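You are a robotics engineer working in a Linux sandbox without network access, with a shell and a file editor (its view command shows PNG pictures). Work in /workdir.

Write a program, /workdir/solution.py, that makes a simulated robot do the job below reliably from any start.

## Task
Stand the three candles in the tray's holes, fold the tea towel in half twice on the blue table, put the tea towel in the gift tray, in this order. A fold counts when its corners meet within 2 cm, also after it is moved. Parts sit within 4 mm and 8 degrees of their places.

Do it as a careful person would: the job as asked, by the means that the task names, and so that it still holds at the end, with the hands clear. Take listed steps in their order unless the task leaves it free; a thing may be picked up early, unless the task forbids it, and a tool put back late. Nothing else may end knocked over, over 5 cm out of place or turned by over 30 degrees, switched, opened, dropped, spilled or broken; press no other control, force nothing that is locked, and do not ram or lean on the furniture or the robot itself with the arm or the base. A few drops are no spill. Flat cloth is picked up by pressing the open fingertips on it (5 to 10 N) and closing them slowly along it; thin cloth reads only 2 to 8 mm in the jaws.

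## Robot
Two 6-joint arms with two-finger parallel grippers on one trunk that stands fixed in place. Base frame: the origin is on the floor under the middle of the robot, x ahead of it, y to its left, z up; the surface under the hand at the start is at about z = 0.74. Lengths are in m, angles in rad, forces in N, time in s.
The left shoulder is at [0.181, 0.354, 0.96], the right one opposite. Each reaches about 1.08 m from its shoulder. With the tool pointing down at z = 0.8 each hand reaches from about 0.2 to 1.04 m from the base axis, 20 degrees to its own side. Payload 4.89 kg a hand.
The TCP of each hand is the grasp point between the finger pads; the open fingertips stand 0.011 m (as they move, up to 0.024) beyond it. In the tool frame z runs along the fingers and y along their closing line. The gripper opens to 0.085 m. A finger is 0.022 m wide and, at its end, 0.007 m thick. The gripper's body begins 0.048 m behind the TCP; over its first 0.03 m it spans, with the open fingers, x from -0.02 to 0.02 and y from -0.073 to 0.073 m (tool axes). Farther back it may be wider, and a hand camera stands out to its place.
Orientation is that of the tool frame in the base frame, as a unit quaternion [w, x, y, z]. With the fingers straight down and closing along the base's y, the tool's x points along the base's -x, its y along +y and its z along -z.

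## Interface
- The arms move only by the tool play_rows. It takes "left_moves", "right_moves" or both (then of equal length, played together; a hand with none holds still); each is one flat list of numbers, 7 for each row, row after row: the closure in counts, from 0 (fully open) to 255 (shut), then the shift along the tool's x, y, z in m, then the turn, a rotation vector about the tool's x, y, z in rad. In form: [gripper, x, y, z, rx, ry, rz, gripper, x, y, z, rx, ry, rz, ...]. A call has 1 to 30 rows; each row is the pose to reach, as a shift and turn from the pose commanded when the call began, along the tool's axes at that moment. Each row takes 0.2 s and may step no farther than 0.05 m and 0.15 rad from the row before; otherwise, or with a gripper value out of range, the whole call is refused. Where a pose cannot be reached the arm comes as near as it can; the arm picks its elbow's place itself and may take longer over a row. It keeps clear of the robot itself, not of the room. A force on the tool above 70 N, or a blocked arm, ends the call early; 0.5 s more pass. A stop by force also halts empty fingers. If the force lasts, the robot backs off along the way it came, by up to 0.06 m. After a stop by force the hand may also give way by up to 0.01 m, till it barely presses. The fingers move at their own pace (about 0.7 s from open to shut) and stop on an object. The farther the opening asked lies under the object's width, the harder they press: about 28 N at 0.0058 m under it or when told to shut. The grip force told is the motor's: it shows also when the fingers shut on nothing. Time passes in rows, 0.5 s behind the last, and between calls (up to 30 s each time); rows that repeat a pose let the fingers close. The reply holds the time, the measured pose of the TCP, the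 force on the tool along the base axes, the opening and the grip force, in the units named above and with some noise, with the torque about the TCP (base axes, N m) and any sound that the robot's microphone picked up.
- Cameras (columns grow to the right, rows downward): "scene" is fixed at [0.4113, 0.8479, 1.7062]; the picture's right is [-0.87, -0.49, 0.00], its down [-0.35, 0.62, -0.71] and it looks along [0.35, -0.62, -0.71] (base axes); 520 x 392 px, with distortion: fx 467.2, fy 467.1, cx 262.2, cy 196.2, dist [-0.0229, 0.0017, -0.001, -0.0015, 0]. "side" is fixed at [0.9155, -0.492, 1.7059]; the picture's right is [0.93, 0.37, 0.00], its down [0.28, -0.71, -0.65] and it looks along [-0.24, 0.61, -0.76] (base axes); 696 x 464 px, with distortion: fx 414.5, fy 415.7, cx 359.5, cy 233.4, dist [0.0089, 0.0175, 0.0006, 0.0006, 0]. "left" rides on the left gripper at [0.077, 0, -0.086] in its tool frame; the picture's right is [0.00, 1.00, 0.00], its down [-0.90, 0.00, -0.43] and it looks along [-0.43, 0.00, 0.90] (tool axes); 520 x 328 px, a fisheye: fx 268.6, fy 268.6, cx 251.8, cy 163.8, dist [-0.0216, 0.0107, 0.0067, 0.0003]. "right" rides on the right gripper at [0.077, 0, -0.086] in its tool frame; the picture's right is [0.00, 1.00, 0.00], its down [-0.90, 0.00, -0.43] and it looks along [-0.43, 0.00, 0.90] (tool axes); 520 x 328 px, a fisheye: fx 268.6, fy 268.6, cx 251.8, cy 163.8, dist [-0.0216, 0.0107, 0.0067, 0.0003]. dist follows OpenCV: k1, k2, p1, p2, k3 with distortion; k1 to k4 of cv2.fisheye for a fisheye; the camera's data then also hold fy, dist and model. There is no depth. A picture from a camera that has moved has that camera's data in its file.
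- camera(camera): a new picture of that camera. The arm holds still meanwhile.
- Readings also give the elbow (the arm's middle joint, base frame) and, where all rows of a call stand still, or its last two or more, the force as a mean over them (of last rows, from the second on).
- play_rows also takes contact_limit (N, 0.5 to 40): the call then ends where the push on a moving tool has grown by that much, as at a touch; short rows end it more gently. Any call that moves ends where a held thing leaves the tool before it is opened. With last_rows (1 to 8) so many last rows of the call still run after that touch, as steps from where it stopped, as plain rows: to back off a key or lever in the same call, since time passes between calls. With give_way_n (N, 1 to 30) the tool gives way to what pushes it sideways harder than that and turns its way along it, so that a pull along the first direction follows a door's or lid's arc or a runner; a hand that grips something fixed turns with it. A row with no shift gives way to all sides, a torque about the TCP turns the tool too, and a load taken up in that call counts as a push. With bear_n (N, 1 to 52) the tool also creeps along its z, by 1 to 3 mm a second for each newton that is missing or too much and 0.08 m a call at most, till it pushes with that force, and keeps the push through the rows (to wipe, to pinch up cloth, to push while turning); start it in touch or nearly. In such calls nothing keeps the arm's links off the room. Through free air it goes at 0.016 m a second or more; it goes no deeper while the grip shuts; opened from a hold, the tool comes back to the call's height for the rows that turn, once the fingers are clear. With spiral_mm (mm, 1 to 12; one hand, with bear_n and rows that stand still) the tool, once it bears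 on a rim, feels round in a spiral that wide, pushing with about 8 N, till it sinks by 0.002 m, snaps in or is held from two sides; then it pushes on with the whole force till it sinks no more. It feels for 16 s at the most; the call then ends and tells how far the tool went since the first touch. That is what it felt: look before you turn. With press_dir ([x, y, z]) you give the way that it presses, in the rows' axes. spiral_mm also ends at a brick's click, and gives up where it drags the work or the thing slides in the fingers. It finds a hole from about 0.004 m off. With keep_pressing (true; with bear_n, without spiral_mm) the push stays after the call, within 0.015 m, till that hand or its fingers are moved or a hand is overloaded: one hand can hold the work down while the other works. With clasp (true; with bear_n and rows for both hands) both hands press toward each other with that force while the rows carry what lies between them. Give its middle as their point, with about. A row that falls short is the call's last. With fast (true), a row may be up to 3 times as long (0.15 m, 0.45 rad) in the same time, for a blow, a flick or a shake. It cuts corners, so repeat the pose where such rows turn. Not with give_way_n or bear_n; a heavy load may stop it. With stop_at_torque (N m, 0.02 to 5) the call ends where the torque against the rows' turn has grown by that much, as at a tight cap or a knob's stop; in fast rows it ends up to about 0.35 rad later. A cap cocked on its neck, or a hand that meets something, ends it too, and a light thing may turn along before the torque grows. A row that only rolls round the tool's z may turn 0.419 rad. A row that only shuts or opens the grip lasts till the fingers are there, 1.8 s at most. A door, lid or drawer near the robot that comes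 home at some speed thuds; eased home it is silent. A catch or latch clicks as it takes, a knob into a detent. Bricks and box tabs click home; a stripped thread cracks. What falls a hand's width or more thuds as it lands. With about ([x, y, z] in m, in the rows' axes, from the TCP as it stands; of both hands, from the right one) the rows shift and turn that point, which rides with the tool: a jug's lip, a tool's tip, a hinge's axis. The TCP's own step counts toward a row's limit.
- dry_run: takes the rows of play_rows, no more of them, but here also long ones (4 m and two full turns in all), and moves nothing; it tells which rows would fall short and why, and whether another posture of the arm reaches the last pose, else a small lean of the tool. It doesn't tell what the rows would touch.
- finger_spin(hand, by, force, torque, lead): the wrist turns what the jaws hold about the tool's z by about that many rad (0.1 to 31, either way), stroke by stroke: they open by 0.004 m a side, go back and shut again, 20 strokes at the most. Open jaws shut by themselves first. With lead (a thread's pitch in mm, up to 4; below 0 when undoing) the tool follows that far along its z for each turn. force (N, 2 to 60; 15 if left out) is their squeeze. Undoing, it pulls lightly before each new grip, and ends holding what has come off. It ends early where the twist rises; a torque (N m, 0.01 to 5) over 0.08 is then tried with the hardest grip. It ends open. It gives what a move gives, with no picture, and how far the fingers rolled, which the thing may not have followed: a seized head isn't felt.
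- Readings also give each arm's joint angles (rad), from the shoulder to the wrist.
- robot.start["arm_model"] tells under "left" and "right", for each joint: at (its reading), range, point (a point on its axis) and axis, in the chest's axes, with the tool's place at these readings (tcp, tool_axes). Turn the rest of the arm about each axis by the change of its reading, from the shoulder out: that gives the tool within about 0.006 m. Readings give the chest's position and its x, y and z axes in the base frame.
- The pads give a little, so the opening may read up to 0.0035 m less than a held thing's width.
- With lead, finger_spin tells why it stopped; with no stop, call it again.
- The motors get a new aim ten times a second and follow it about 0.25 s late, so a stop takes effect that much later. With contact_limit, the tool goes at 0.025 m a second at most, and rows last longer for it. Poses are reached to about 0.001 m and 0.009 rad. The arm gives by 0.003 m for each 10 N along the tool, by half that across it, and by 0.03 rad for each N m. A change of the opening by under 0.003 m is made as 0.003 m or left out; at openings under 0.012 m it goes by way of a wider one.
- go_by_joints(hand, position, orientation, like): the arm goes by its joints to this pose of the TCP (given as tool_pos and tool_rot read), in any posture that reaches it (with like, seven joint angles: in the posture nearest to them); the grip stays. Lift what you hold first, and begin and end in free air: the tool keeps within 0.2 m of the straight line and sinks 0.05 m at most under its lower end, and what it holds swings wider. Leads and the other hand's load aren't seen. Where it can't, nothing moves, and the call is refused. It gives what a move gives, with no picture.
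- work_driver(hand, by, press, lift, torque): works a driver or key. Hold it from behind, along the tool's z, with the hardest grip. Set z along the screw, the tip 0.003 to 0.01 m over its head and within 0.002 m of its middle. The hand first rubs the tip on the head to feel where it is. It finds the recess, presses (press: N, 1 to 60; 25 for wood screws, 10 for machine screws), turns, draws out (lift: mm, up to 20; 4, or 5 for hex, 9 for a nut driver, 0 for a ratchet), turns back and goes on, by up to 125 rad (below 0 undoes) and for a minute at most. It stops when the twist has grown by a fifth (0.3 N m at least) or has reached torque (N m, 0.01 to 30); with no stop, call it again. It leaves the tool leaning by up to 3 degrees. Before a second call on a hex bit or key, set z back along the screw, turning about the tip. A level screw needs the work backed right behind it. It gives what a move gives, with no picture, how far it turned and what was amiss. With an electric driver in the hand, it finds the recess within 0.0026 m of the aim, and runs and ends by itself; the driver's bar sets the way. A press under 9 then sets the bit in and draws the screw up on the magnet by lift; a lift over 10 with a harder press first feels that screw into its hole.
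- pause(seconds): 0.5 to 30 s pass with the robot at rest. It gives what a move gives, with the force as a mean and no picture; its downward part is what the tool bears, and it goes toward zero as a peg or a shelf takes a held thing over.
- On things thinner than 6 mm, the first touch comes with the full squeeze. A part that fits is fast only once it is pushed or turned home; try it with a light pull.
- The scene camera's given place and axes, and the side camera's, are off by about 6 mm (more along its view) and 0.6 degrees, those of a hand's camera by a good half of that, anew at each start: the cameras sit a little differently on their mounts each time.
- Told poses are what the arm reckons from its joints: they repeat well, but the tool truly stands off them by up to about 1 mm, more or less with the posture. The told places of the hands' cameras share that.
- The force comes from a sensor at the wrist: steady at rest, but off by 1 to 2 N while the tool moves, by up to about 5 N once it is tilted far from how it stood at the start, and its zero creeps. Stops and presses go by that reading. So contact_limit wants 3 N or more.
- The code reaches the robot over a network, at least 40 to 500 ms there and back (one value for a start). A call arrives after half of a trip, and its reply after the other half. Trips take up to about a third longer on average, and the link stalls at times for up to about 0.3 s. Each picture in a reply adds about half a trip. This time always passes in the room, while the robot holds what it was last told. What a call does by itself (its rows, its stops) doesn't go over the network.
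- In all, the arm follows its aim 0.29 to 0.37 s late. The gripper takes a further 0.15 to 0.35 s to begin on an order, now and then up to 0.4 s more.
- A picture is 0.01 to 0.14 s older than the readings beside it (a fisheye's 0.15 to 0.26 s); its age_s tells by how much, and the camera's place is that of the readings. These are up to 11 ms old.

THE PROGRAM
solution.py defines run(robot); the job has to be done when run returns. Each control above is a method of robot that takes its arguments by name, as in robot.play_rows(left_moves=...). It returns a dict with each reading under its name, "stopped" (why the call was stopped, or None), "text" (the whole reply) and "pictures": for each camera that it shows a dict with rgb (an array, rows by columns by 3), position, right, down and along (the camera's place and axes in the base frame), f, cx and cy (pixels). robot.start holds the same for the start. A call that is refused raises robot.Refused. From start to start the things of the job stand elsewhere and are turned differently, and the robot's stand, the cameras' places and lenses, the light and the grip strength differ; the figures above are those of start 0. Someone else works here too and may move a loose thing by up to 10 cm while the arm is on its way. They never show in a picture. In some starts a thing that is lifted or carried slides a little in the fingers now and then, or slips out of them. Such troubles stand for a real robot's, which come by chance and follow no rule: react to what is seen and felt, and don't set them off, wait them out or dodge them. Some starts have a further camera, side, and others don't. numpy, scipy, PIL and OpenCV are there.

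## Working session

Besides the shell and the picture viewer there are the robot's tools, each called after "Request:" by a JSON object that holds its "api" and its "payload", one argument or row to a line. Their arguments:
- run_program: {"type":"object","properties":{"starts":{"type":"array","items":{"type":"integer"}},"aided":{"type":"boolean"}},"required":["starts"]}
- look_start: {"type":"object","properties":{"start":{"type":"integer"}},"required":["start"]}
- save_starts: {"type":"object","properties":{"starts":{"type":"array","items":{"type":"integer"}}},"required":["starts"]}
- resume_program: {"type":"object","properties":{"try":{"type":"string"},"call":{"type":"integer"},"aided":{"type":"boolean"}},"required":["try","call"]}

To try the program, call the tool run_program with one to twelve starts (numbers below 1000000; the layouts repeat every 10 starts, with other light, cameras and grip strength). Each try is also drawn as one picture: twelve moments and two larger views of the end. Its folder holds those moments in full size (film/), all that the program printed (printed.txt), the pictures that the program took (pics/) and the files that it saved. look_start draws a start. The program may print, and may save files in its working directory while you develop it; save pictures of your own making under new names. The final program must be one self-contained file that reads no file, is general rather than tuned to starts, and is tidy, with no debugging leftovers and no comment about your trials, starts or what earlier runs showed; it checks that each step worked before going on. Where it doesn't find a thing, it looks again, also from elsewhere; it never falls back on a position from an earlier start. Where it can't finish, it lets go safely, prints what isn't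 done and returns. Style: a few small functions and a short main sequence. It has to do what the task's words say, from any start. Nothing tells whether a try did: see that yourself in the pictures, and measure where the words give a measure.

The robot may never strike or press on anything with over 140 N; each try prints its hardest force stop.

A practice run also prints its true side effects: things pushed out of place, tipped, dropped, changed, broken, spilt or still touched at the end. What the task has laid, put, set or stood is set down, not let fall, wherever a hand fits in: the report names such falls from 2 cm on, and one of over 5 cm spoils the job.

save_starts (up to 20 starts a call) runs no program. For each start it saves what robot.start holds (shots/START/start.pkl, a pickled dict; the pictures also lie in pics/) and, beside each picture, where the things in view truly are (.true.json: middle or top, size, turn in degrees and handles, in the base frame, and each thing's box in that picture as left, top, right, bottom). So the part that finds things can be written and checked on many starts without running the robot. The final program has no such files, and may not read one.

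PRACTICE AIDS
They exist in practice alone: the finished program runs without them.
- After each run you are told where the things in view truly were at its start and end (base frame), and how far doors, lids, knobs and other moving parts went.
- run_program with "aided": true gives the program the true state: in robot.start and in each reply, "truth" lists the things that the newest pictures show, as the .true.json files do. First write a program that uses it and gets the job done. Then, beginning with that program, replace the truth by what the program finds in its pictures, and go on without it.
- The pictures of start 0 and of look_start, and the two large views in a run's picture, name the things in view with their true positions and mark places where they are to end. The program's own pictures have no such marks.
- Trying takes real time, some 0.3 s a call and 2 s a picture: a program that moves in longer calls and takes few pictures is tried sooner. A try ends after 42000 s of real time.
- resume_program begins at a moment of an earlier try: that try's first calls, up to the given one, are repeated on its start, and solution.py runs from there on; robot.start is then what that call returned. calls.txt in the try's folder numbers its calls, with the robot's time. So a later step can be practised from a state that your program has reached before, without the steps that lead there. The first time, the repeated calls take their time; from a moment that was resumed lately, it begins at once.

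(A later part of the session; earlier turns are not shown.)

View /workdir/pics/m.png

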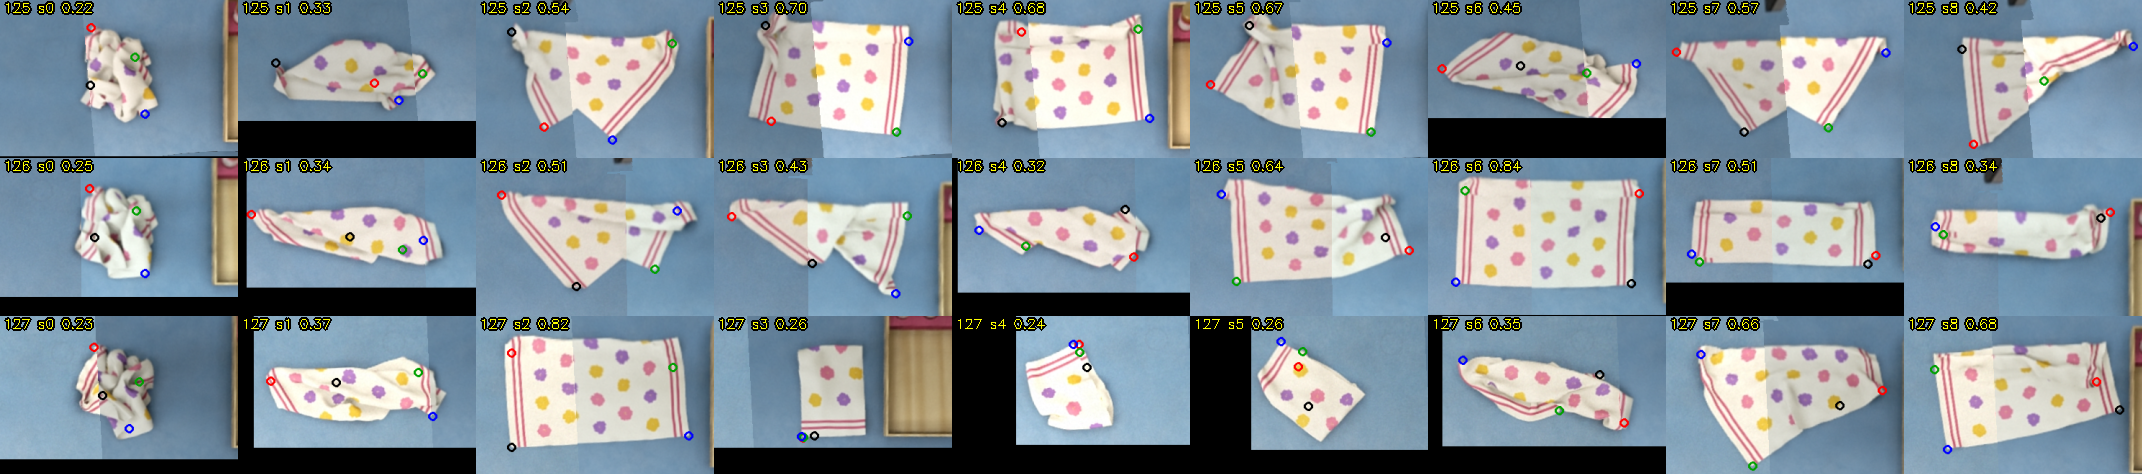

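```bash
cd /workdir && ls && wc -l src/*.py && cat build.sh
```

```text
brief.py
build.sh
dev.py
dev2.py
devhead.py
exp.py
exp_013.py
exp_017.py
exp_m.py
exp_probe.py
exp_r1.py
exp_r10.py
exp_r11.py
exp_r2.py
exp_r3.py
exp_r4.py
exp_r5.py
exp_r6.py
exp_r7.py
exp_r8.py
exp_r9.py
fold2.py
kin_check.py
lg.sh
mkscenes.py
mock.py
mock2.py
mock3.py
mock4.py
mont.py
pics
rig.py
runs
scenes.py
shots
sim
solution.py
src
src_011
src_013
src_017
src_024
src_029
stages.py
start0
t1.py
t10.py
t11.py
t12.py
t13.py
t14.py
t15.py
t16.py
t17.py
t18.py
t19.py
t2.py
t20.py
t21.py
t22.py
t23.py
t24.py
t25.py
t26.py
t27.py
t28.py
t29.py
t3.py
t30.py
t31.py
t32.py
t33.py
t34.py
t35.py
t36.py
t37.py
t38.py
t39.py
t4.py
t40.py
t41.py
t42.py
t43.py
t44.py
t5.py
t6.py
t7.py
t8.py
t9.py
  334 src/candles.py
  235 src/core.py
   89 src/fold1.py
  125 src/fold2.py
  180 src/scene.py
  290 src/towel.py
  145 src/towelsee.py
  112 src/view.py
 1510 total
#!/bin/bash
cd /workdir; cat src/core.py src/view.py src/scene.py src/candles.py src/towelsee.py src/towel.py src/fold1.py src/fold2.py "$@" > solution.py; python3 -c "import runpy; runpy.run_path('solution.py')"
```

```bash
cd /workdir && cat src/core.py src/view.py
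```

```text
import time, pickle
import contextlib
import itertools
import re

import cv2
import numpy as np
from scipy import ndimage, optimize, spatial
from scipy.spatial.transform import Rotation
np.set_printoptions(precision=4, suppress=True)

HANDS = ("left", "right")
OTHER = {"left": "right", "right": "left"}
SIDE = {"left": 1, "right": -1}
TABLE_Z = 0.74
JAW_SPAN = 0.085
CAMERA_MOUNT = np.array([0.077, 0.0, -0.086])
WRIST_OFFSET = 0.134  # from the plane in which the arm bends, towards the other arm


def unit(v):
    return np.asarray(v, float) / np.linalg.norm(v)


def wrap(angle, period=2 * np.pi):
    return (angle + period / 2) % period - period / 2


def heading(v):
    return np.arctan2(v[1], v[0])


def towards(angle):
    return np.array([np.cos(angle), np.sin(angle)])


def across(v):
    return np.array([-v[1], v[0]])


def pose_at(place, yaw, tilt=0.0, roll=0.0):
    """The fingers close at right angles to the direction yaw; they lean towards it by tilt and to its left by roll."""
    return np.array([*place, yaw, tilt, roll])


def axes(pose):
    return Rotation.from_euler("ZXY", [pose[3], pose[5], np.pi - pose[4]]).as_matrix()


def arm_base(hand):
    return np.array([0.06, 0.42 * SIDE[hand], 0.96])


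def bearing(hand, xy):
    return heading(np.asarray(xy)[:2] - arm_base(hand)[:2])


def distance_to(hand, xy):
    return np.linalg.norm(np.asarray(xy)[..., :2] - arm_base(hand)[:2], axis=-1)


def near_bearing(hand, xy, yaw, period=2 * np.pi):
    """The same direction (or line, with a period of pi) as yaw, with the wrist turned least."""
    return bearing(hand, xy) + wrap(yaw - bearing(hand, xy), period)


def swing(hand, xy):
    """The direction in which the arm stretches when its wrist is above xy."""
    x, y = np.moveaxis(xy[..., :2] - arm_base(hand)[:2], -1, 0)
    return np.arctan2(y, x) + SIDE[hand] * np.arcsin(np.minimum(WRIST_OFFSET / np.hypot(x, y), 1))


def spare_reach(hand, pose):
    """How far the arm is from being stretched out or doubled up; negative where it can't take the pose."""
    tool = axes(pose)
    wrist = pose[:3] - 0.242 * tool[:, 2]
    normal = np.append(across(towards(swing(hand, wrist))), 0)
    link = np.cross(tool[:, 2], normal)
    roll = np.arctan2(normal @ tool[:, 0], normal @ tool[:, 1])
    if abs(roll) > 2.95 or np.linalg.norm(link) < 0.3:
        return -1.0
    forearm_end = wrist - 0.1 * unit(link) - arm_base(hand)
    return min(0.817 - np.sqrt(max(forearm_end @ forearm_end - WRIST_OFFSET ** 2, 0)), distance_to(hand, wrist) - 0.25)


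def arm_gap(places):
    """How far the arms keep apart, seen from above, with the hands at these places; negative where they cross."""
    gaps = []
    for hand in HANDS:
        x, y = np.moveaxis(places[OTHER[hand]][..., :2] - places[hand][..., :2], -1, 0)
        cos, sin = towards(swing(hand, places[hand]))
        gaps.append(np.where(x * cos + y * sin > 0, np.hypot(x, y), SIDE[hand] * (x * sin - y * cos)))
    return np.minimum(*gaps)


def within_reach(hand, pose, spare=0.008):
    """This pose, drawn in towards the shoulder as far as the arm's reach needs."""
    inwards = np.r_[-towards(bearing(hand, pose)), 0, 0, 0, 0]
    nearer = (pose + shift * inwards for shift in np.arange(0, 0.3, 0.004))
    return next((near for near in nearer if spare_reach(hand, near) > spare), pose)


def rest_pose(hand, direction=0.0):
    """Out of the other arm's way: in this direction from the hand's own shoulder, or straight ahead of it."""
    direction = SIDE[hand] * max(SIDE[hand] * direction, 0.1)
    return pose_at((*(arm_base(hand)[:2] + 0.5 * towards(direction)), TABLE_Z + 0.3), direction)


class Stuck(Exception):
    """An empty hand didn't get to where it was sent."""


def in_rows(paths, speed):
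    """Cuts the hands' paths, which have equally many poses, into steps that a row can take."""
    steps = np.abs(np.diff(list(paths.values()), axis=1))
    cost = np.maximum(np.linalg.norm(steps[..., :3], axis=2) / (0.2 * speed), np.linalg.norm(steps[..., 3:], axis=2) / 0.145)
    counts = np.maximum(np.ceil(cost.max(axis=0) - 1e-6), 1).astype(int)
    return {hand: np.vstack([path[0], *(np.linspace(a, b, n + 1)[1:] for a, b, n in zip(path, path[1:], counts))])
            for hand, path in paths.items()}


class Arms:
    """Moves the hands along straight lines and keeps the newest readings."""

    def __init__(self, robot):
        self.robot, self.readings = robot, robot.start
        self.aim = {hand: self.pose(hand) for hand in HANDS}
        self.jaws = {hand: (0.0 if self.readings[hand + "_grip_force"] > 8 else min(self.width(hand), JAW_SPAN)) for hand in HANDS}
        self.commanded = {hand: self.frame(hand) for hand in HANDS}
        self.t0 = time.time()
        self.truth = robot.start.get("truth")
        self.calls = 0
        self.tag = ""
        self.rest = {hand: rest_pose(hand) for hand in HANDS}
        self.mount = {}

    def frame(self, hand):
        w, x, y, z = self.readings[hand + "_tool_rot"]
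        return np.array(self.readings[hand + "_tool_pos"]), Rotation.from_quat([x, y, z, w]).as_matrix()

    def pose(self, hand):
        place, tool = self.frame(hand)
        yaw, roll, pitch = Rotation.from_matrix(tool).as_euler("ZXY")
        return pose_at(place, near_bearing(hand, place, yaw), wrap(np.pi - pitch), roll)

    def width(self, hand):
        return self.readings[hand + "_grip_width"]

    def force(self, hand):
        return np.array(self.readings.get(hand + "_mean force", self.readings[hand + "_wrist_force"]))

    def play(self, rows, **options):
        """rows: for each hand a list of (pose, opening). Returns why the call stopped, if it did."""
        moves = {}
        for hand, steps in rows.items():
            place, tool = self.commanded[hand]
            moves[hand + "_moves"] = [
                float(number) for pose, opening in steps
                for number in (round(255 * (1 - opening / JAW_SPAN)), *(tool.T @ (pose[:3] - place)),
                               *Rotation.from_matrix(tool.T @ axes(pose)).as_rotvec())]
        self.readings = self.robot.play_rows(**moves, **options)
        self.calls += 1
        for hand, steps in rows.items():
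            self.aim[hand], self.jaws[hand] = steps[-1]
            self.commanded[hand] = self.aim[hand][:3], axes(self.aim[hand])
            place, tool = self.frame(hand)
            off = np.linalg.norm(place - self.aim[hand][:3])
            if off > 0.0012 or np.abs(tool - self.commanded[hand][1]).max() > 0.008:
                self.aim[hand], self.commanded[hand] = self.pose(hand), (place, tool)
            if not options and (off > 0.012 or self.readings["stopped"]):  # dev
                self.log(f"SHORT {off:.3f} " + self.text()[:400], hand)  # dev
        return self.readings["stopped"]

    def move(self, paths, speed=0.24, jaws=None, cloth=False, **options):
        """Takes each hand through its poses, all in step; jaws: openings to take on the way.
        With cloth, it goes on where the robot stops for a lost load: one layer reads like none."""
        legs = max(map(len, paths.values()))
        paths = in_rows({hand: [self.aim[hand], *path] + [path[-1]] * (legs - len(path)) for hand, path in paths.items()}, speed)
        paths = in_rows({hand: [path[0], *(within_reach(hand, pose, 0) for pose in path[1:])] for hand, path in paths.items()}, speed)
        opening = {**self.jaws, **(jaws or {})}
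        rows = {hand: [(pose, opening[hand]) for pose in path[1:]] for hand, path in paths.items()}
        for first in range(0, max(map(len, rows.values())), 30):
            stopped = self.play({hand: steps[first:first + 30] for hand, steps in rows.items()}, **options)
            if stopped and cloth and "left the tool" in stopped:
                done = first + int(re.search(r"row (\d+)", self.readings["text"])[1])
                rest = {hand: [pose for pose, _ in steps[min(done, len(steps) - 1):]] for hand, steps in rows.items()}
                return self.move(rest, speed, jaws, cloth, **options)
            if stopped:
                return stopped
        return None

    def grip(self, openings, rows=1, **options):
        """Brings the jaws to these openings in so many rows."""
        return self.play({hand: [(self.aim[hand], w) for w in np.linspace(self.jaws[hand], opening, rows + 1)[1:]]
                          for hand, opening in openings.items()}, **options)

    def look(self, hand):
        """A new view from this hand's camera; the first one also finds how the camera sits on its mount."""
        reply = self.robot.camera(camera=hand)
        picture, (place, tool) = reply["pictures"][hand], self.frame(hand)
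        if hand not in self.mount and self.width(hand) > 0.08:
            error, clarity = mount_error(View(picture), place, tool, self.width(hand))
            if clarity > 0.5:
                self.mount[hand] = error
        view = View(picture, tool @ self.mount.get(hand, np.zeros(3)))
        view.hide_fingers(place, tool, self.width(hand))
        self.calls += 1  # dev
        self.truth = reply.get("truth") or self.truth  # dev
        ok, png = cv2.imencode(".png", picture["rgb"])  # dev
        with open("views.pkl", "ab") as f:  # dev
            pickle.dump(dict(call=self.calls, hand=hand, pic={**picture, "rgb": png}, shift=view.position - picture["position"], truth=reply.get("truth"), poses={h: self.pose(h) for h in HANDS}, widths={h: self.width(h) for h in HANDS}, tag=self.tag), f)  # dev
        return view

    def text(self):
        return " | ".join(l for l in self.readings["text"].split("\n") if not l.startswith(("left", "right", "chest", "clock")))

    def thing(self, name):
        return [x for x in self.truth if x["name"] == name]

    def log(self, msg="", *hands):
        l = self.readings
        with open("log.txt", "a") as f:
            print(f"#{self.calls} [{time.time()-self.t0:.0f}s clk {l['clock']:.1f}] {msg}", *(f"{h[0]}:{np.round(self.pose(h),3)} w={l[h+'_grip_width']:.4f} F={np.round(self.force(h),1)}" for h in hands), file=f)


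def view_pose(hand, target, distance, yaw=None, slant=0.2, offset=0.2):
    """The steepest reachable pose whose camera has the target in the clear part of its picture."""
    yaw = bearing(hand, target) if yaw is None else yaw
    for slant in np.arange(slant, 1.2, 0.05):
        pose = pose_at(target, yaw, slant - offset)
        sight = np.array([*(np.sin(slant) * towards(yaw)), -np.cos(slant)])
        pose[:3] = target - distance * sight - axes(pose) @ CAMERA_MOUNT
        if spare_reach(hand, pose) > 0.02:
            return pose
    return None


class View:
    """A picture with its camera's geometry."""

    def __init__(self, picture, shift=(0, 0, 0)):
        self.rgb = np.asarray(picture["rgb"], np.float32)
        self.lens = picture
        self.axes = np.array([picture["right"], picture["down"], picture["along"]], float)
        self.position = np.array(picture["position"], float) + shift
        self.clear = np.ones(self.rgb.shape[:2], np.float32)

    def hide_fingers(self, place, tool, width):
        """Marks the pixels that the hand's own fingers cover, and those outside the lens's circle."""
        pad, tip = width / 2, 0.026 - 1.8 * width ** 2
        finger = np.array([[x * half, y, z] for x in (-1, 1) for half, y, z in (
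            (0.013, pad - 0.002, tip), (0.013, pad + 0.01, tip), (0.02, pad + 0.04, tip - 0.035),
            (0.02, pad - 0.002, -0.045), (0.02, pad + 0.06, -0.06))])
        for side in (1, -1):
            outline = cv2.convexHull(np.int32(self.pixels(place + finger * [1, side, 1] @ tool.T)))
            cv2.fillConvexPoly(self.clear, outline, 0)
        rows, columns = np.indices(self.clear.shape)
        self.clear[(np.hypot(columns - self.lens["cx"], rows - self.lens["cy"]) > 1.05 * self.lens["f"])
                   | (rows > 0.9 * len(rows))] = 0

    def pixels(self, points):
        """Where points of the base frame appear: (column, row)."""
        lens = self.lens
        x, y, z = np.moveaxis((np.asarray(points, float) - self.position) @ self.axes.T, -1, 0)
        off_axis = np.hypot(x, y) + 1e-12
        angle = np.arctan2(off_axis, z)
        k = list(lens.get("dist", [0] * 5))
        if lens.get("model") == "fisheye":
            offset = angle * np.polyval([k[3], k[2], k[1], k[0], 1], angle ** 2)
        else:
            offset = np.tan(np.minimum(angle, 1.2))
            offset = offset * np.polyval([k[4], k[1], k[0], 1], offset ** 2)
        return np.stack([lens["cx"] - 0.5 + lens["f"] * offset * x / off_axis,
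                         lens["cy"] - 0.5 + lens.get("fy", lens["f"]) * offset * y / off_axis], -1)

    def sample(self, image, points, outside=0):
        """The image's values at the places where these points appear."""
        spots = self.pixels(points).astype(np.float32)
        values = cv2.remap(image, spots.reshape(-1, spots.shape[-2], 2), None, cv2.INTER_LINEAR,
                           borderValue=(outside,) * 4)
        return values.reshape(spots.shape[:-1] + image.shape[2:])

    def excess(self, more, less):
        """By what share one colour channel exceeds another, at each pixel."""
        a, b = self.rgb[..., "rgb".index(more)], self.rgb[..., "rgb".index(less)]
        return (a - b) / (a + b + 8)

    def blue(self):
        """From 0 to 1: how much each pixel looks like the table top."""
        return np.clip(np.minimum(self.excess("b", "r") / 0.14, self.excess("g", "r") / 0.08), 0, 1)

    def pink(self):
        """From 0 to 1: how much each pixel looks like the tray's insert or the towel's stripes."""
        return np.clip(np.minimum(self.excess("r", "g") / 0.3, self.excess("b", "g") / 0.08 + 0.3), 0, 1)

    def amber(self):
        """From 0 to 1: how much each pixel looks like the candles' glass."""
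        return np.clip(np.minimum((self.excess("r", "g") - 0.15) / 0.06, (self.excess("g", "b") - 0.01) / 0.08), 0, 1)


def at_height(xy, z):
    xy = np.asarray(xy, float)
    return np.concatenate([xy, np.full(xy.shape[:-1] + (1,), z)], -1)


def best_shift(score, dimensions, span, steps=9):
    """The shift within +-span with the highest score (which takes many shifts at once), and that score."""
    grid = np.stack(np.meshgrid(*[np.linspace(-1, 1, steps)] * dimensions), -1).reshape(-1, dimensions)
    shift = np.zeros(dimensions)
    while span > 0.0002:
        scores = score(shift + span * grid)
        shift, span = shift + span * grid[scores.argmax()], span * 2.5 / (steps - 1)
    return shift, scores.max()


def mount_error(view, place, tool, width):
    """How far the hand's camera sits from its told place (tool axes), from the outline of the open fingers."""
    def outline(grow):
        side, tip, pad = 0.011 + grow, 0.011 + grow, width / 2 - grow
        corners = np.array([[-side, pad, -0.012], [-side, pad, tip], [side, pad, tip],
                            [side, pad + 0.007 + 2 * grow, tip], [side, pad + 0.007 + 2 * grow, 0.002]])
        finger = np.vstack([np.linspace(a, b, 14)[2:-2] for a, b in zip(corners, corners[1:])])
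        return place + np.vstack([finger, finger * [1, -1, 1]]) @ tool.T

    shade = np.log(cv2.GaussianBlur(view.rgb[..., 2], (0, 0), 0.8) + 40)

    def contrast(shifts):
        moved = (shifts @ tool.T)[:, None]
        step = view.sample(shade, outline(0.0006) - moved) - view.sample(shade, outline(-0.0006) - moved)
        return np.tanh(step / 0.4).mean(axis=1)

    return best_shift(contrast, 3, 0.01, 21)


def circle(radius, count=48):
    return radius * towards(np.linspace(0, 2 * np.pi, count, endpoint=False)).T


def fit_disc(view, around, guess, radius, z, span=0.012):
    """The middle of a level disc that shows as a gap in the image `around`, and how clear its rim is."""
    def contrast(shifts):
        middles = (guess + shifts)[:, None]
        outer, inner = (view.sample(around, at_height(middles + circle(radius + d), z)) for d in (0.002, -0.002))
        return (outer - inner).mean(axis=1)

    shift, clarity = best_shift(contrast, 2, span, 13)
    return guess + shift, clarity
```

```bash
cd /workdir && cat src/towel.py
```

```text
FINGER = 0.0245  # the shut fingertips beyond the grasp point
CLOTH_Z = TABLE_Z + 0.001
DIAGONAL = np.hypot(TOWEL_LENGTH, TOWEL_WIDTH)
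RUN_UP = 0.1  # how much farther than its length the cloth is drawn while it is laid


def tip_pose(xy, height, yaw, tilt=0.0, roll=0.0):
    """The pose that has the lowest edge of the shut fingertips this high above the cloth on the table."""
    pose = pose_at((*xy, CLOTH_Z + height + 0.011 * abs(np.sin(tilt)) + 0.008 * abs(np.sin(roll))), yaw, tilt, roll)
    pose[:3] -= FINGER * axes(pose)[:, 2]
    return pose


def fingertips(pose):
    return (pose[:3] + FINGER * axes(pose)[:, 2])[:2]


def finger_retreat(opening):
    """How much shorter the fingers are at this opening than when shut."""
    return 1.6 * opening ** 2


def reach_tip(hand, xy, height, yaw, tilt=None, roll=None):
    """The pose with the fingertips at this point. What isn't given of tilt and roll is as small as the reach allows."""
    free = np.array([tilt is None, roll is None])
    helpful = unit(free * towards(bearing(hand, xy) - yaw + 1e-9)) * np.sign(distance_to(hand, xy) - 0.5)
    poses = (tip_pose(xy, height, yaw, *np.where(free, lean * helpful, (tilt or 0, roll or 0)))
             for lean in np.arange(0, 0.6 + min(7 * height, 0.7), 0.05))
    return within_reach(hand, max(poses, key=lambda pose: min(spare_reach(hand, pose), 0.01)))


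def reach_margin(hand, xy, height=0.0):
    """Roughly how much farther out or in the fingertips could go at this height above the table."""
    distance = distance_to(hand, xy)
    return np.minimum(np.interp(height, [0, 0.1, 0.35, 0.62], [1.04, 1.09, 1.09, 1.0]) - distance, distance - 0.3)


def free_margin(scene, xy):
    """How far these points are from the tray's side of the table and from the things at the back."""
    beside = scene.tray.uv(xy)[..., 0] * np.sign(scene.tray.uv(scene.table.origin)[0]) - 0.158
    return np.minimum(beside, scene.fixtures.query(xy, distance_upper_bound=0.08)[0] - 0.03)


def edge_margin(scene, xy):
    u, v = np.moveaxis(scene.table.uv(xy), -1, 0)
    return np.minimum(scene.table.length / 2 - np.abs(u), np.minimum(v, scene.table.depth - v)) - 0.012


class Lane(Frame):
    """Where hanging cloth is laid down: it will cover v from -length to 0. holds: the u of each hand."""

    def __init__(self, origin, deep, length, holds, over_edge, score=0.0):
        super().__init__(origin, deep)
        self.length, self.holds, self.over_edge, self.score = length, holds, over_edge, score

    def way(self, rest, sweep):
        """Place (v) and height of the fingertips. The lower edge is swept back by the table's edge or by its top."""
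        start, length = -self.length - RUN_UP, self.length
        touch = (start, sweep) if self.over_edge else (0.03 - length, length - 0.035)
        return [(start, length + 0.025), touch, (-0.06, 0.03), (0, rest)]


def find_lane(scene, length, width, holds, then=(), yaw=None, ahead=None, over_edge=0.3):
    """The best lane for cloth of this size. then: (hand, u, v) that is to be well within reach afterwards;
    yaw: the line along which it needs no turning of the cloth; ahead: the direction that it is to have, roughly;
    over_edge: the merit of drawing the cloth up over the table's near edge."""
    middles, turns = table_grid(scene.table, 0.02).reshape(-1, 2), scene.table.yaw + np.radians(np.arange(0, 360, 7.5))
    middles = middles[free_margin(scene, middles) > 0]
    origin, deep = np.repeat(middles, len(turns), axis=0), np.tile(towards(turns).T, (len(middles), 1))
    left, sides, start = deep[:, ::-1] * [-1, 1], np.linspace(-width / 2, width / 2, 4), -length - RUN_UP
    laid = np.array([origin + u * left + v * deep for u in sides for v in np.linspace(-length, 0.02, 5)])
    hung = np.array([origin + u * left + start * deep for u in sides])
    room = np.min([*free_margin(scene, laid), *edge_margin(scene, laid), *(free_margin(scene, hung) + 0.03)], axis=0)
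    beyond = scene.table.uv(hung)[..., 1].max(axis=0) < -0.045
    merit = 2 * np.minimum(room, 0.03) + np.where(beyond, over_edge, -0.3 * (edge_margin(scene, hung).min(axis=0) < 0))
    merit -= 0 if yaw is None else 0.03 * np.abs(left @ towards(yaw))
    merit -= 0 if ahead is None else np.maximum(0.6 - deep @ ahead, 0)
    scores = []
    for sign in (1, -1):
        ends = [{hand: origin + sign * u * left + v * deep for hand, u in holds.items()} for v in (start, 0)]
        reach = np.min([reach_margin(hand, places[hand], height) for places, height in zip(ends, (length, 0)) for hand in holds]
                       + [reach_margin(hand, origin + sign * u * left + v * deep) - 0.08 for hand, u, v in then], axis=0)
        apart = np.min([arm_gap(places) for places in ends], axis=0) - 0.2 if len(holds) == 2 else 1
        scores.append(merit + np.minimum(reach, 0.1) + 0.5 * np.minimum(apart, 0.1)
                      + 20 * np.minimum(np.minimum(room, reach), np.minimum(apart, 0)))
        scene.dev = getattr(scene, "dev", [])[-1:] + [(room, reach, apart + 0 * room)]  # dev
    mirrored, best = np.unravel_index(np.argmax(scores), np.shape(scores))
    lane = Lane(origin[best], deep[best], length, {hand: -u if mirrored else u for hand, u in holds.items()}, beyond[best], np.max(scores))
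    lane.info = f"{np.round(scene.table.uv(origin[best]), 2)} {np.degrees(wrap(heading(deep[best]) - scene.table.yaw)):.0f} room {room[best]:.3f} reach {scene.dev[mirrored][1][best]:.3f} apart {scene.dev[mirrored][2][best]:.2f} edge {lane.over_edge}"  # dev
    return lane


def press_on(arms, poses, opening):
    """Sets the open fingertips down on the cloth under these poses."""
    go(arms, {hand: raised(pose, pose[2] + 0.025) for hand, pose in poses.items()}, opening)
    for hand, pose in poses.items():
        arms.move({hand: [raised(pose, pose[2] - 0.016)]}, contact_limit=4)


def pinch(arms, poses, opening):
    """Presses the open fingertips on the cloth under these poses and shuts them along it."""
    press_on(arms, poses, opening)
    arms.move({hand: [raised(arms.aim[hand], arms.aim[hand][2] - 0.0015)] for hand in poses})
    rise = max(finger_retreat(opening) - 0.006, 0)
    arms.play({hand: [(raised(arms.aim[hand], arms.aim[hand][2] + share * rise), (1 - share) * opening)
                      for share in (1 / 3, 2 / 3, 1)] for hand in poses})
    arms.log(f"pinched {opening}", *poses)  # dev


def lift(arms, places, height, yaws, tilt=None):
    """Raises the held cloth till it hangs, and takes each hand over its place."""
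    ways = {}
    for hand, there in places.items():
        start = arms.aim[hand]
        here = fingertips(start)
        ways[hand] = [within_reach(hand, raised(start, start[2] + 0.03))] + [
            reach_tip(hand, here + share * (there - here), rise * height, start[3] + share * (yaws[hand] - start[3]), tilt)
            for share, rise in ((0.1, 0.5), (0.4, 1), (0.7, 1), (1, 1))]
    arms.move(ways, cloth=True)
    arms.log("lifted", *places)  # dev


def hand_gap(arms):
    return fingertips(arms.pose("left")) - fingertips(arms.pose("right"))


def stretch(arms, most):
    """Moves the hands apart till the cloth between them is taut. Returns their distance then, or None."""
    shift = np.r_[unit(hand_gap(arms)) * (most - np.linalg.norm(hand_gap(arms))) / 2, 0, 0, 0, 0]
    ends = {hand: [within_reach(hand, arms.aim[hand] + SIDE[hand] * shift)] for hand in HANDS}
    taut = arms.move(ends, cloth=True, contact_limit=3)
    arms.log(f"taut {np.linalg.norm(hand_gap(arms)):.3f} {bool(taut)}", *HANDS)  # dev
    return np.linalg.norm(hand_gap(arms)) if taut else None


def lay(arms, lane, way, yaws, tilt=None, speed=0.2):
    """Lays the hanging cloth down, drawing it along so that its lower edge trails."""
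    arms.move({hand: [reach_tip(hand, lane.at(u, v), height, yaws[hand], tilt) for v, height in way]
               for hand, u in lane.holds.items()}, speed, cloth=True)
    arms.log("laid", *lane.holds)  # dev


def release(arms, strokes, opening=0.04):
    """Opens the fingers and draws each hand off by its stroke, which lays the pinched fold flat."""
    arms.grip(dict.fromkeys(strokes, opening))
    arms.move({hand: [within_reach(hand, arms.aim[hand] + np.r_[stroke, rise, 0, 0, 0]) for rise in (0.002, 0.06)]
               for hand, stroke in strokes.items()}, speed=0.12)


def see_towel(arms, scene, attempt=0):
    """The cloth as both hands see it from above the free part of the table."""
    middle = scene.table.at(0.15, 0.2)
    return Cloth(scene, survey(arms, middle, (scene.table.yaw + heading(middle)) / 2, attempt, 0.56))


def see_closer(arms, scene, cloth, places):
    """The same cloth, with each hand's place seen from near by."""
    targets = {hand: at_height(xy, TABLE_Z) for hand, xy in places.items()}
    return Cloth(scene, cloth.views + look_at(arms, targets, 0.36, slant=0.15, offset=0.2))


CORNER_INSET, CORNER_OPENING = 0.04, 0.06


def grip_point(corner):
    return corner.place + CORNER_INSET * corner.inward


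def pinchable(scene, hand, corner):
    xy = grip_point(corner)
    return (reach_margin(hand, xy) > -0.03 and edge_margin(scene, xy) > 0.015 and scene.fixtures.query(xy)[0] > 0.01
            and (on_tray_floor(scene.tray, xy, 0.06) or not in_tray(scene.tray, xy, 0.04)))


def corner_grip(hand, corner):
    """The pose that pinches this corner along its middle line, the cloth on the side of the other hand."""
    xy = grip_point(corner)
    turn = np.clip(wrap(heading(corner.inward) + SIDE[hand] * np.pi / 2 - bearing(hand, xy)), -2.6, 2.6)
    for share in (1, 0.75, 0.5, 0.25, 0):
        askew = wrap(turn, np.pi) * (1 - share)
        pose = reach_tip(hand, xy, 0, bearing(hand, xy) + np.clip(turn - askew, -2.6, 2.6), roll=0)
        if np.linalg.norm(fingertips(pose) - xy) < 0.001:
            return pose
    return reach_tip(hand, xy, 0, bearing(hand, xy), roll=0)


def crease_grip(hand, xy, crease):
    """The pose that pinches up a fold along this direction."""
    return reach_tip(hand, xy, 0, near_bearing(hand, xy, heading(crease), np.pi), roll=0)


def turned(yaw, crease):
    """The yaw nearest to this one that has the held fold along the direction crease."""
    return yaw + wrap(heading(crease) - yaw, np.pi)


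def hem_grips(corners):
    """By hand, poses that pinch the flat corners across their long edge: that takes no pleat along with them."""
    places = {hand: corner.place + 0.016 * corner.long + 0.042 * corner.short for hand, corner in corners.items() if corner.flat}
    poses = {hand: crease_grip(hand, xy, corners[hand].long) for hand, xy in places.items()}
    return {hand: pose for hand, pose in poses.items() if np.linalg.norm(fingertips(pose) - places[hand]) < 0.003}


def share_out(scene, pairs):
    """The first of these pairs of handles that the two hands can pinch together, by hands; or None."""
    for pair in pairs:
        for grips in (dict(zip(HANDS, pair)), dict(zip(HANDS, pair[::-1]))):
            if (all(pinchable(scene, hand, corner) for hand, corner in grips.items())
                    and arm_gap({hand: grip_point(corner) for hand, corner in grips.items()}) > 0.2):
                return grips
    return None


def far_pairs(handles):
    """Pairs of handles that lie far apart, the likeliest to be corners first."""
    def length(pair):
        return np.linalg.norm(pair[0].place - pair[1].place)

    pairs = [pair for pair in itertools.combinations(handles, 2) if length(pair) > 0.38]
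    return sorted(pairs, key=lambda pair: -pair[0].likeness - pair[1].likeness - 3 * min(length(pair), 0.52))


def single_grip(scene, cloth):
    """The likeliest corner that a hand can pinch, or else a place on the cloth's outline or inside it; by hand."""
    inner = [blunt_corner(place, unit(cloth.points.mean(axis=0) - place + 1e-9), likeness)
             for places, likeness in ((cloth.rim[::20], 0), (cloth.points[::200], -0.1)) for place in places]
    choices = [(hand, handle) for handle in cloth.handles() + inner for hand in HANDS if pinchable(scene, hand, handle)]
    handy = max(HANDS, key=lambda hand: trail_lane(scene, hand).score)
    return dict(sorted(choices, key=lambda choice: choice[1].likeness + 0.5 * (choice[0] == handy))[-1:])


def trail_lane(scene, hand):
    return find_lane(scene, DIAGONAL - 0.04, 0.16, {hand: 0}, [(OTHER[hand], 0, -0.55)],
                     ahead=np.array([0, SIDE[hand]]), over_edge=-0.3)


def trail(arms, scene, hand):
    """Lays the cloth that hangs from one hand out in a line. Returns where its held end is."""
    lane = trail_lane(scene, hand)
    arms.log(f"trail {hand} {lane.info}")  # dev
    yaws = {hand: near_bearing(hand, lane.origin, lane.yaw - SIDE[hand] * np.pi / 2)}
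    lift(arms, {hand: lane.at(0, -lane.length - RUN_UP)}, lane.length + 0.025, yaws)
    lay(arms, lane, lane.way(0.002, lane.length / 2), yaws)
    release(arms, {hand: 0.035 * lane.deep})
    return [lane.origin]


def spread_lane(scene, length, gap):
    """The lane for cloth that hangs this far down from two points this far apart."""
    holds = {hand: SIDE[hand] * (gap - 0.008) / 2 for hand in HANDS}
    return find_lane(scene, length, max(gap + 0.03, min(gap + 0.09, 0.5)), holds,
                     [(hand, SIDE[hand] * min(gap, 0.45) / 2, -length) for hand in HANDS])


def spread(arms, scene, length, hems):
    """Stretches the cloth between the hands and lays it down. Returns where its held ends are.
    hems: the hands that hold a fold along the edge; the others hold one across it."""
    def yaws():
        ahead = heading(-across(lane.left * np.sign(lane.holds["left"])))
        return {hand: turned(arms.aim[hand][3], lane.left) if hand in hems else ahead for hand in HANDS}

    lane, slack = spread_lane(scene, length, 0.44), np.linalg.norm(hand_gap(arms)) - 0.015
    lift(arms, {hand: lane.at(np.sign(u) * slack / 2, -0.22) for hand, u in lane.holds.items()}, 0.38, yaws())
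    if gap := stretch(arms, DIAGONAL - 0.03):
        lane = spread_lane(scene, length, gap)
    arms.log(f"spread {lane.info}")  # dev
    lay(arms, lane, [(0.05 - length, length + 0.07), *lane.way(0.002, length / 2)], yaws())
    release(arms, {hand: 0.035 * unit(lane.deep + np.sign(u) * lane.left) for hand, u in lane.holds.items()})
    return [lane.at(u, 0) for u in lane.holds.values()]


def open_out(arms, scene, cloth, history):
    """One step towards a flat towel: by a long edge, else by the ends of a trail, else by one corner.
    history: for each step before, where the points were laid that it held; returns those of this step."""
    def held_last(corner):
        return any(np.linalg.norm(corner.place - place) < 0.1 for place in history[-1])

    stalled = sum(len(held) == 2 for held in history[-5:]) == 5
    edges = [pair for pair in cloth.long_edges() if cloth.share > 0.45 and not stalled and not all(map(held_last, pair))]
    by_edge = share_out(scene, edges)
    by_ends = len(history[-1]) == 1 and share_out(scene, far_pairs(cloth.handles()))
    grips = by_edge or by_ends or single_grip(scene, cloth)
    if not grips:
        return []
    hems = hem_grips(by_edge or {})
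    arms.log(f"chosen {'E' if by_edge else ''}" + " ".join(f"{h[0].upper() if h in hems else h[0]}{np.linalg.norm(cloth.true[:, :2] - k.place, axis=1).argmin()}:{k.likeness:.2f}/{1000 * np.linalg.norm(cloth.true[:, :2] - k.place, axis=1).min():.0f}" for h, k in grips.items()))  # dev
    pinch(arms, {hand: hems[hand] if hand in hems else corner_grip(hand, corner) for hand, corner in grips.items()}, CORNER_OPENING)
    return spread(arms, scene, 0.325 if by_edge else 0.3, hems) if len(grips) == 2 else trail(arms, scene, *grips)
```

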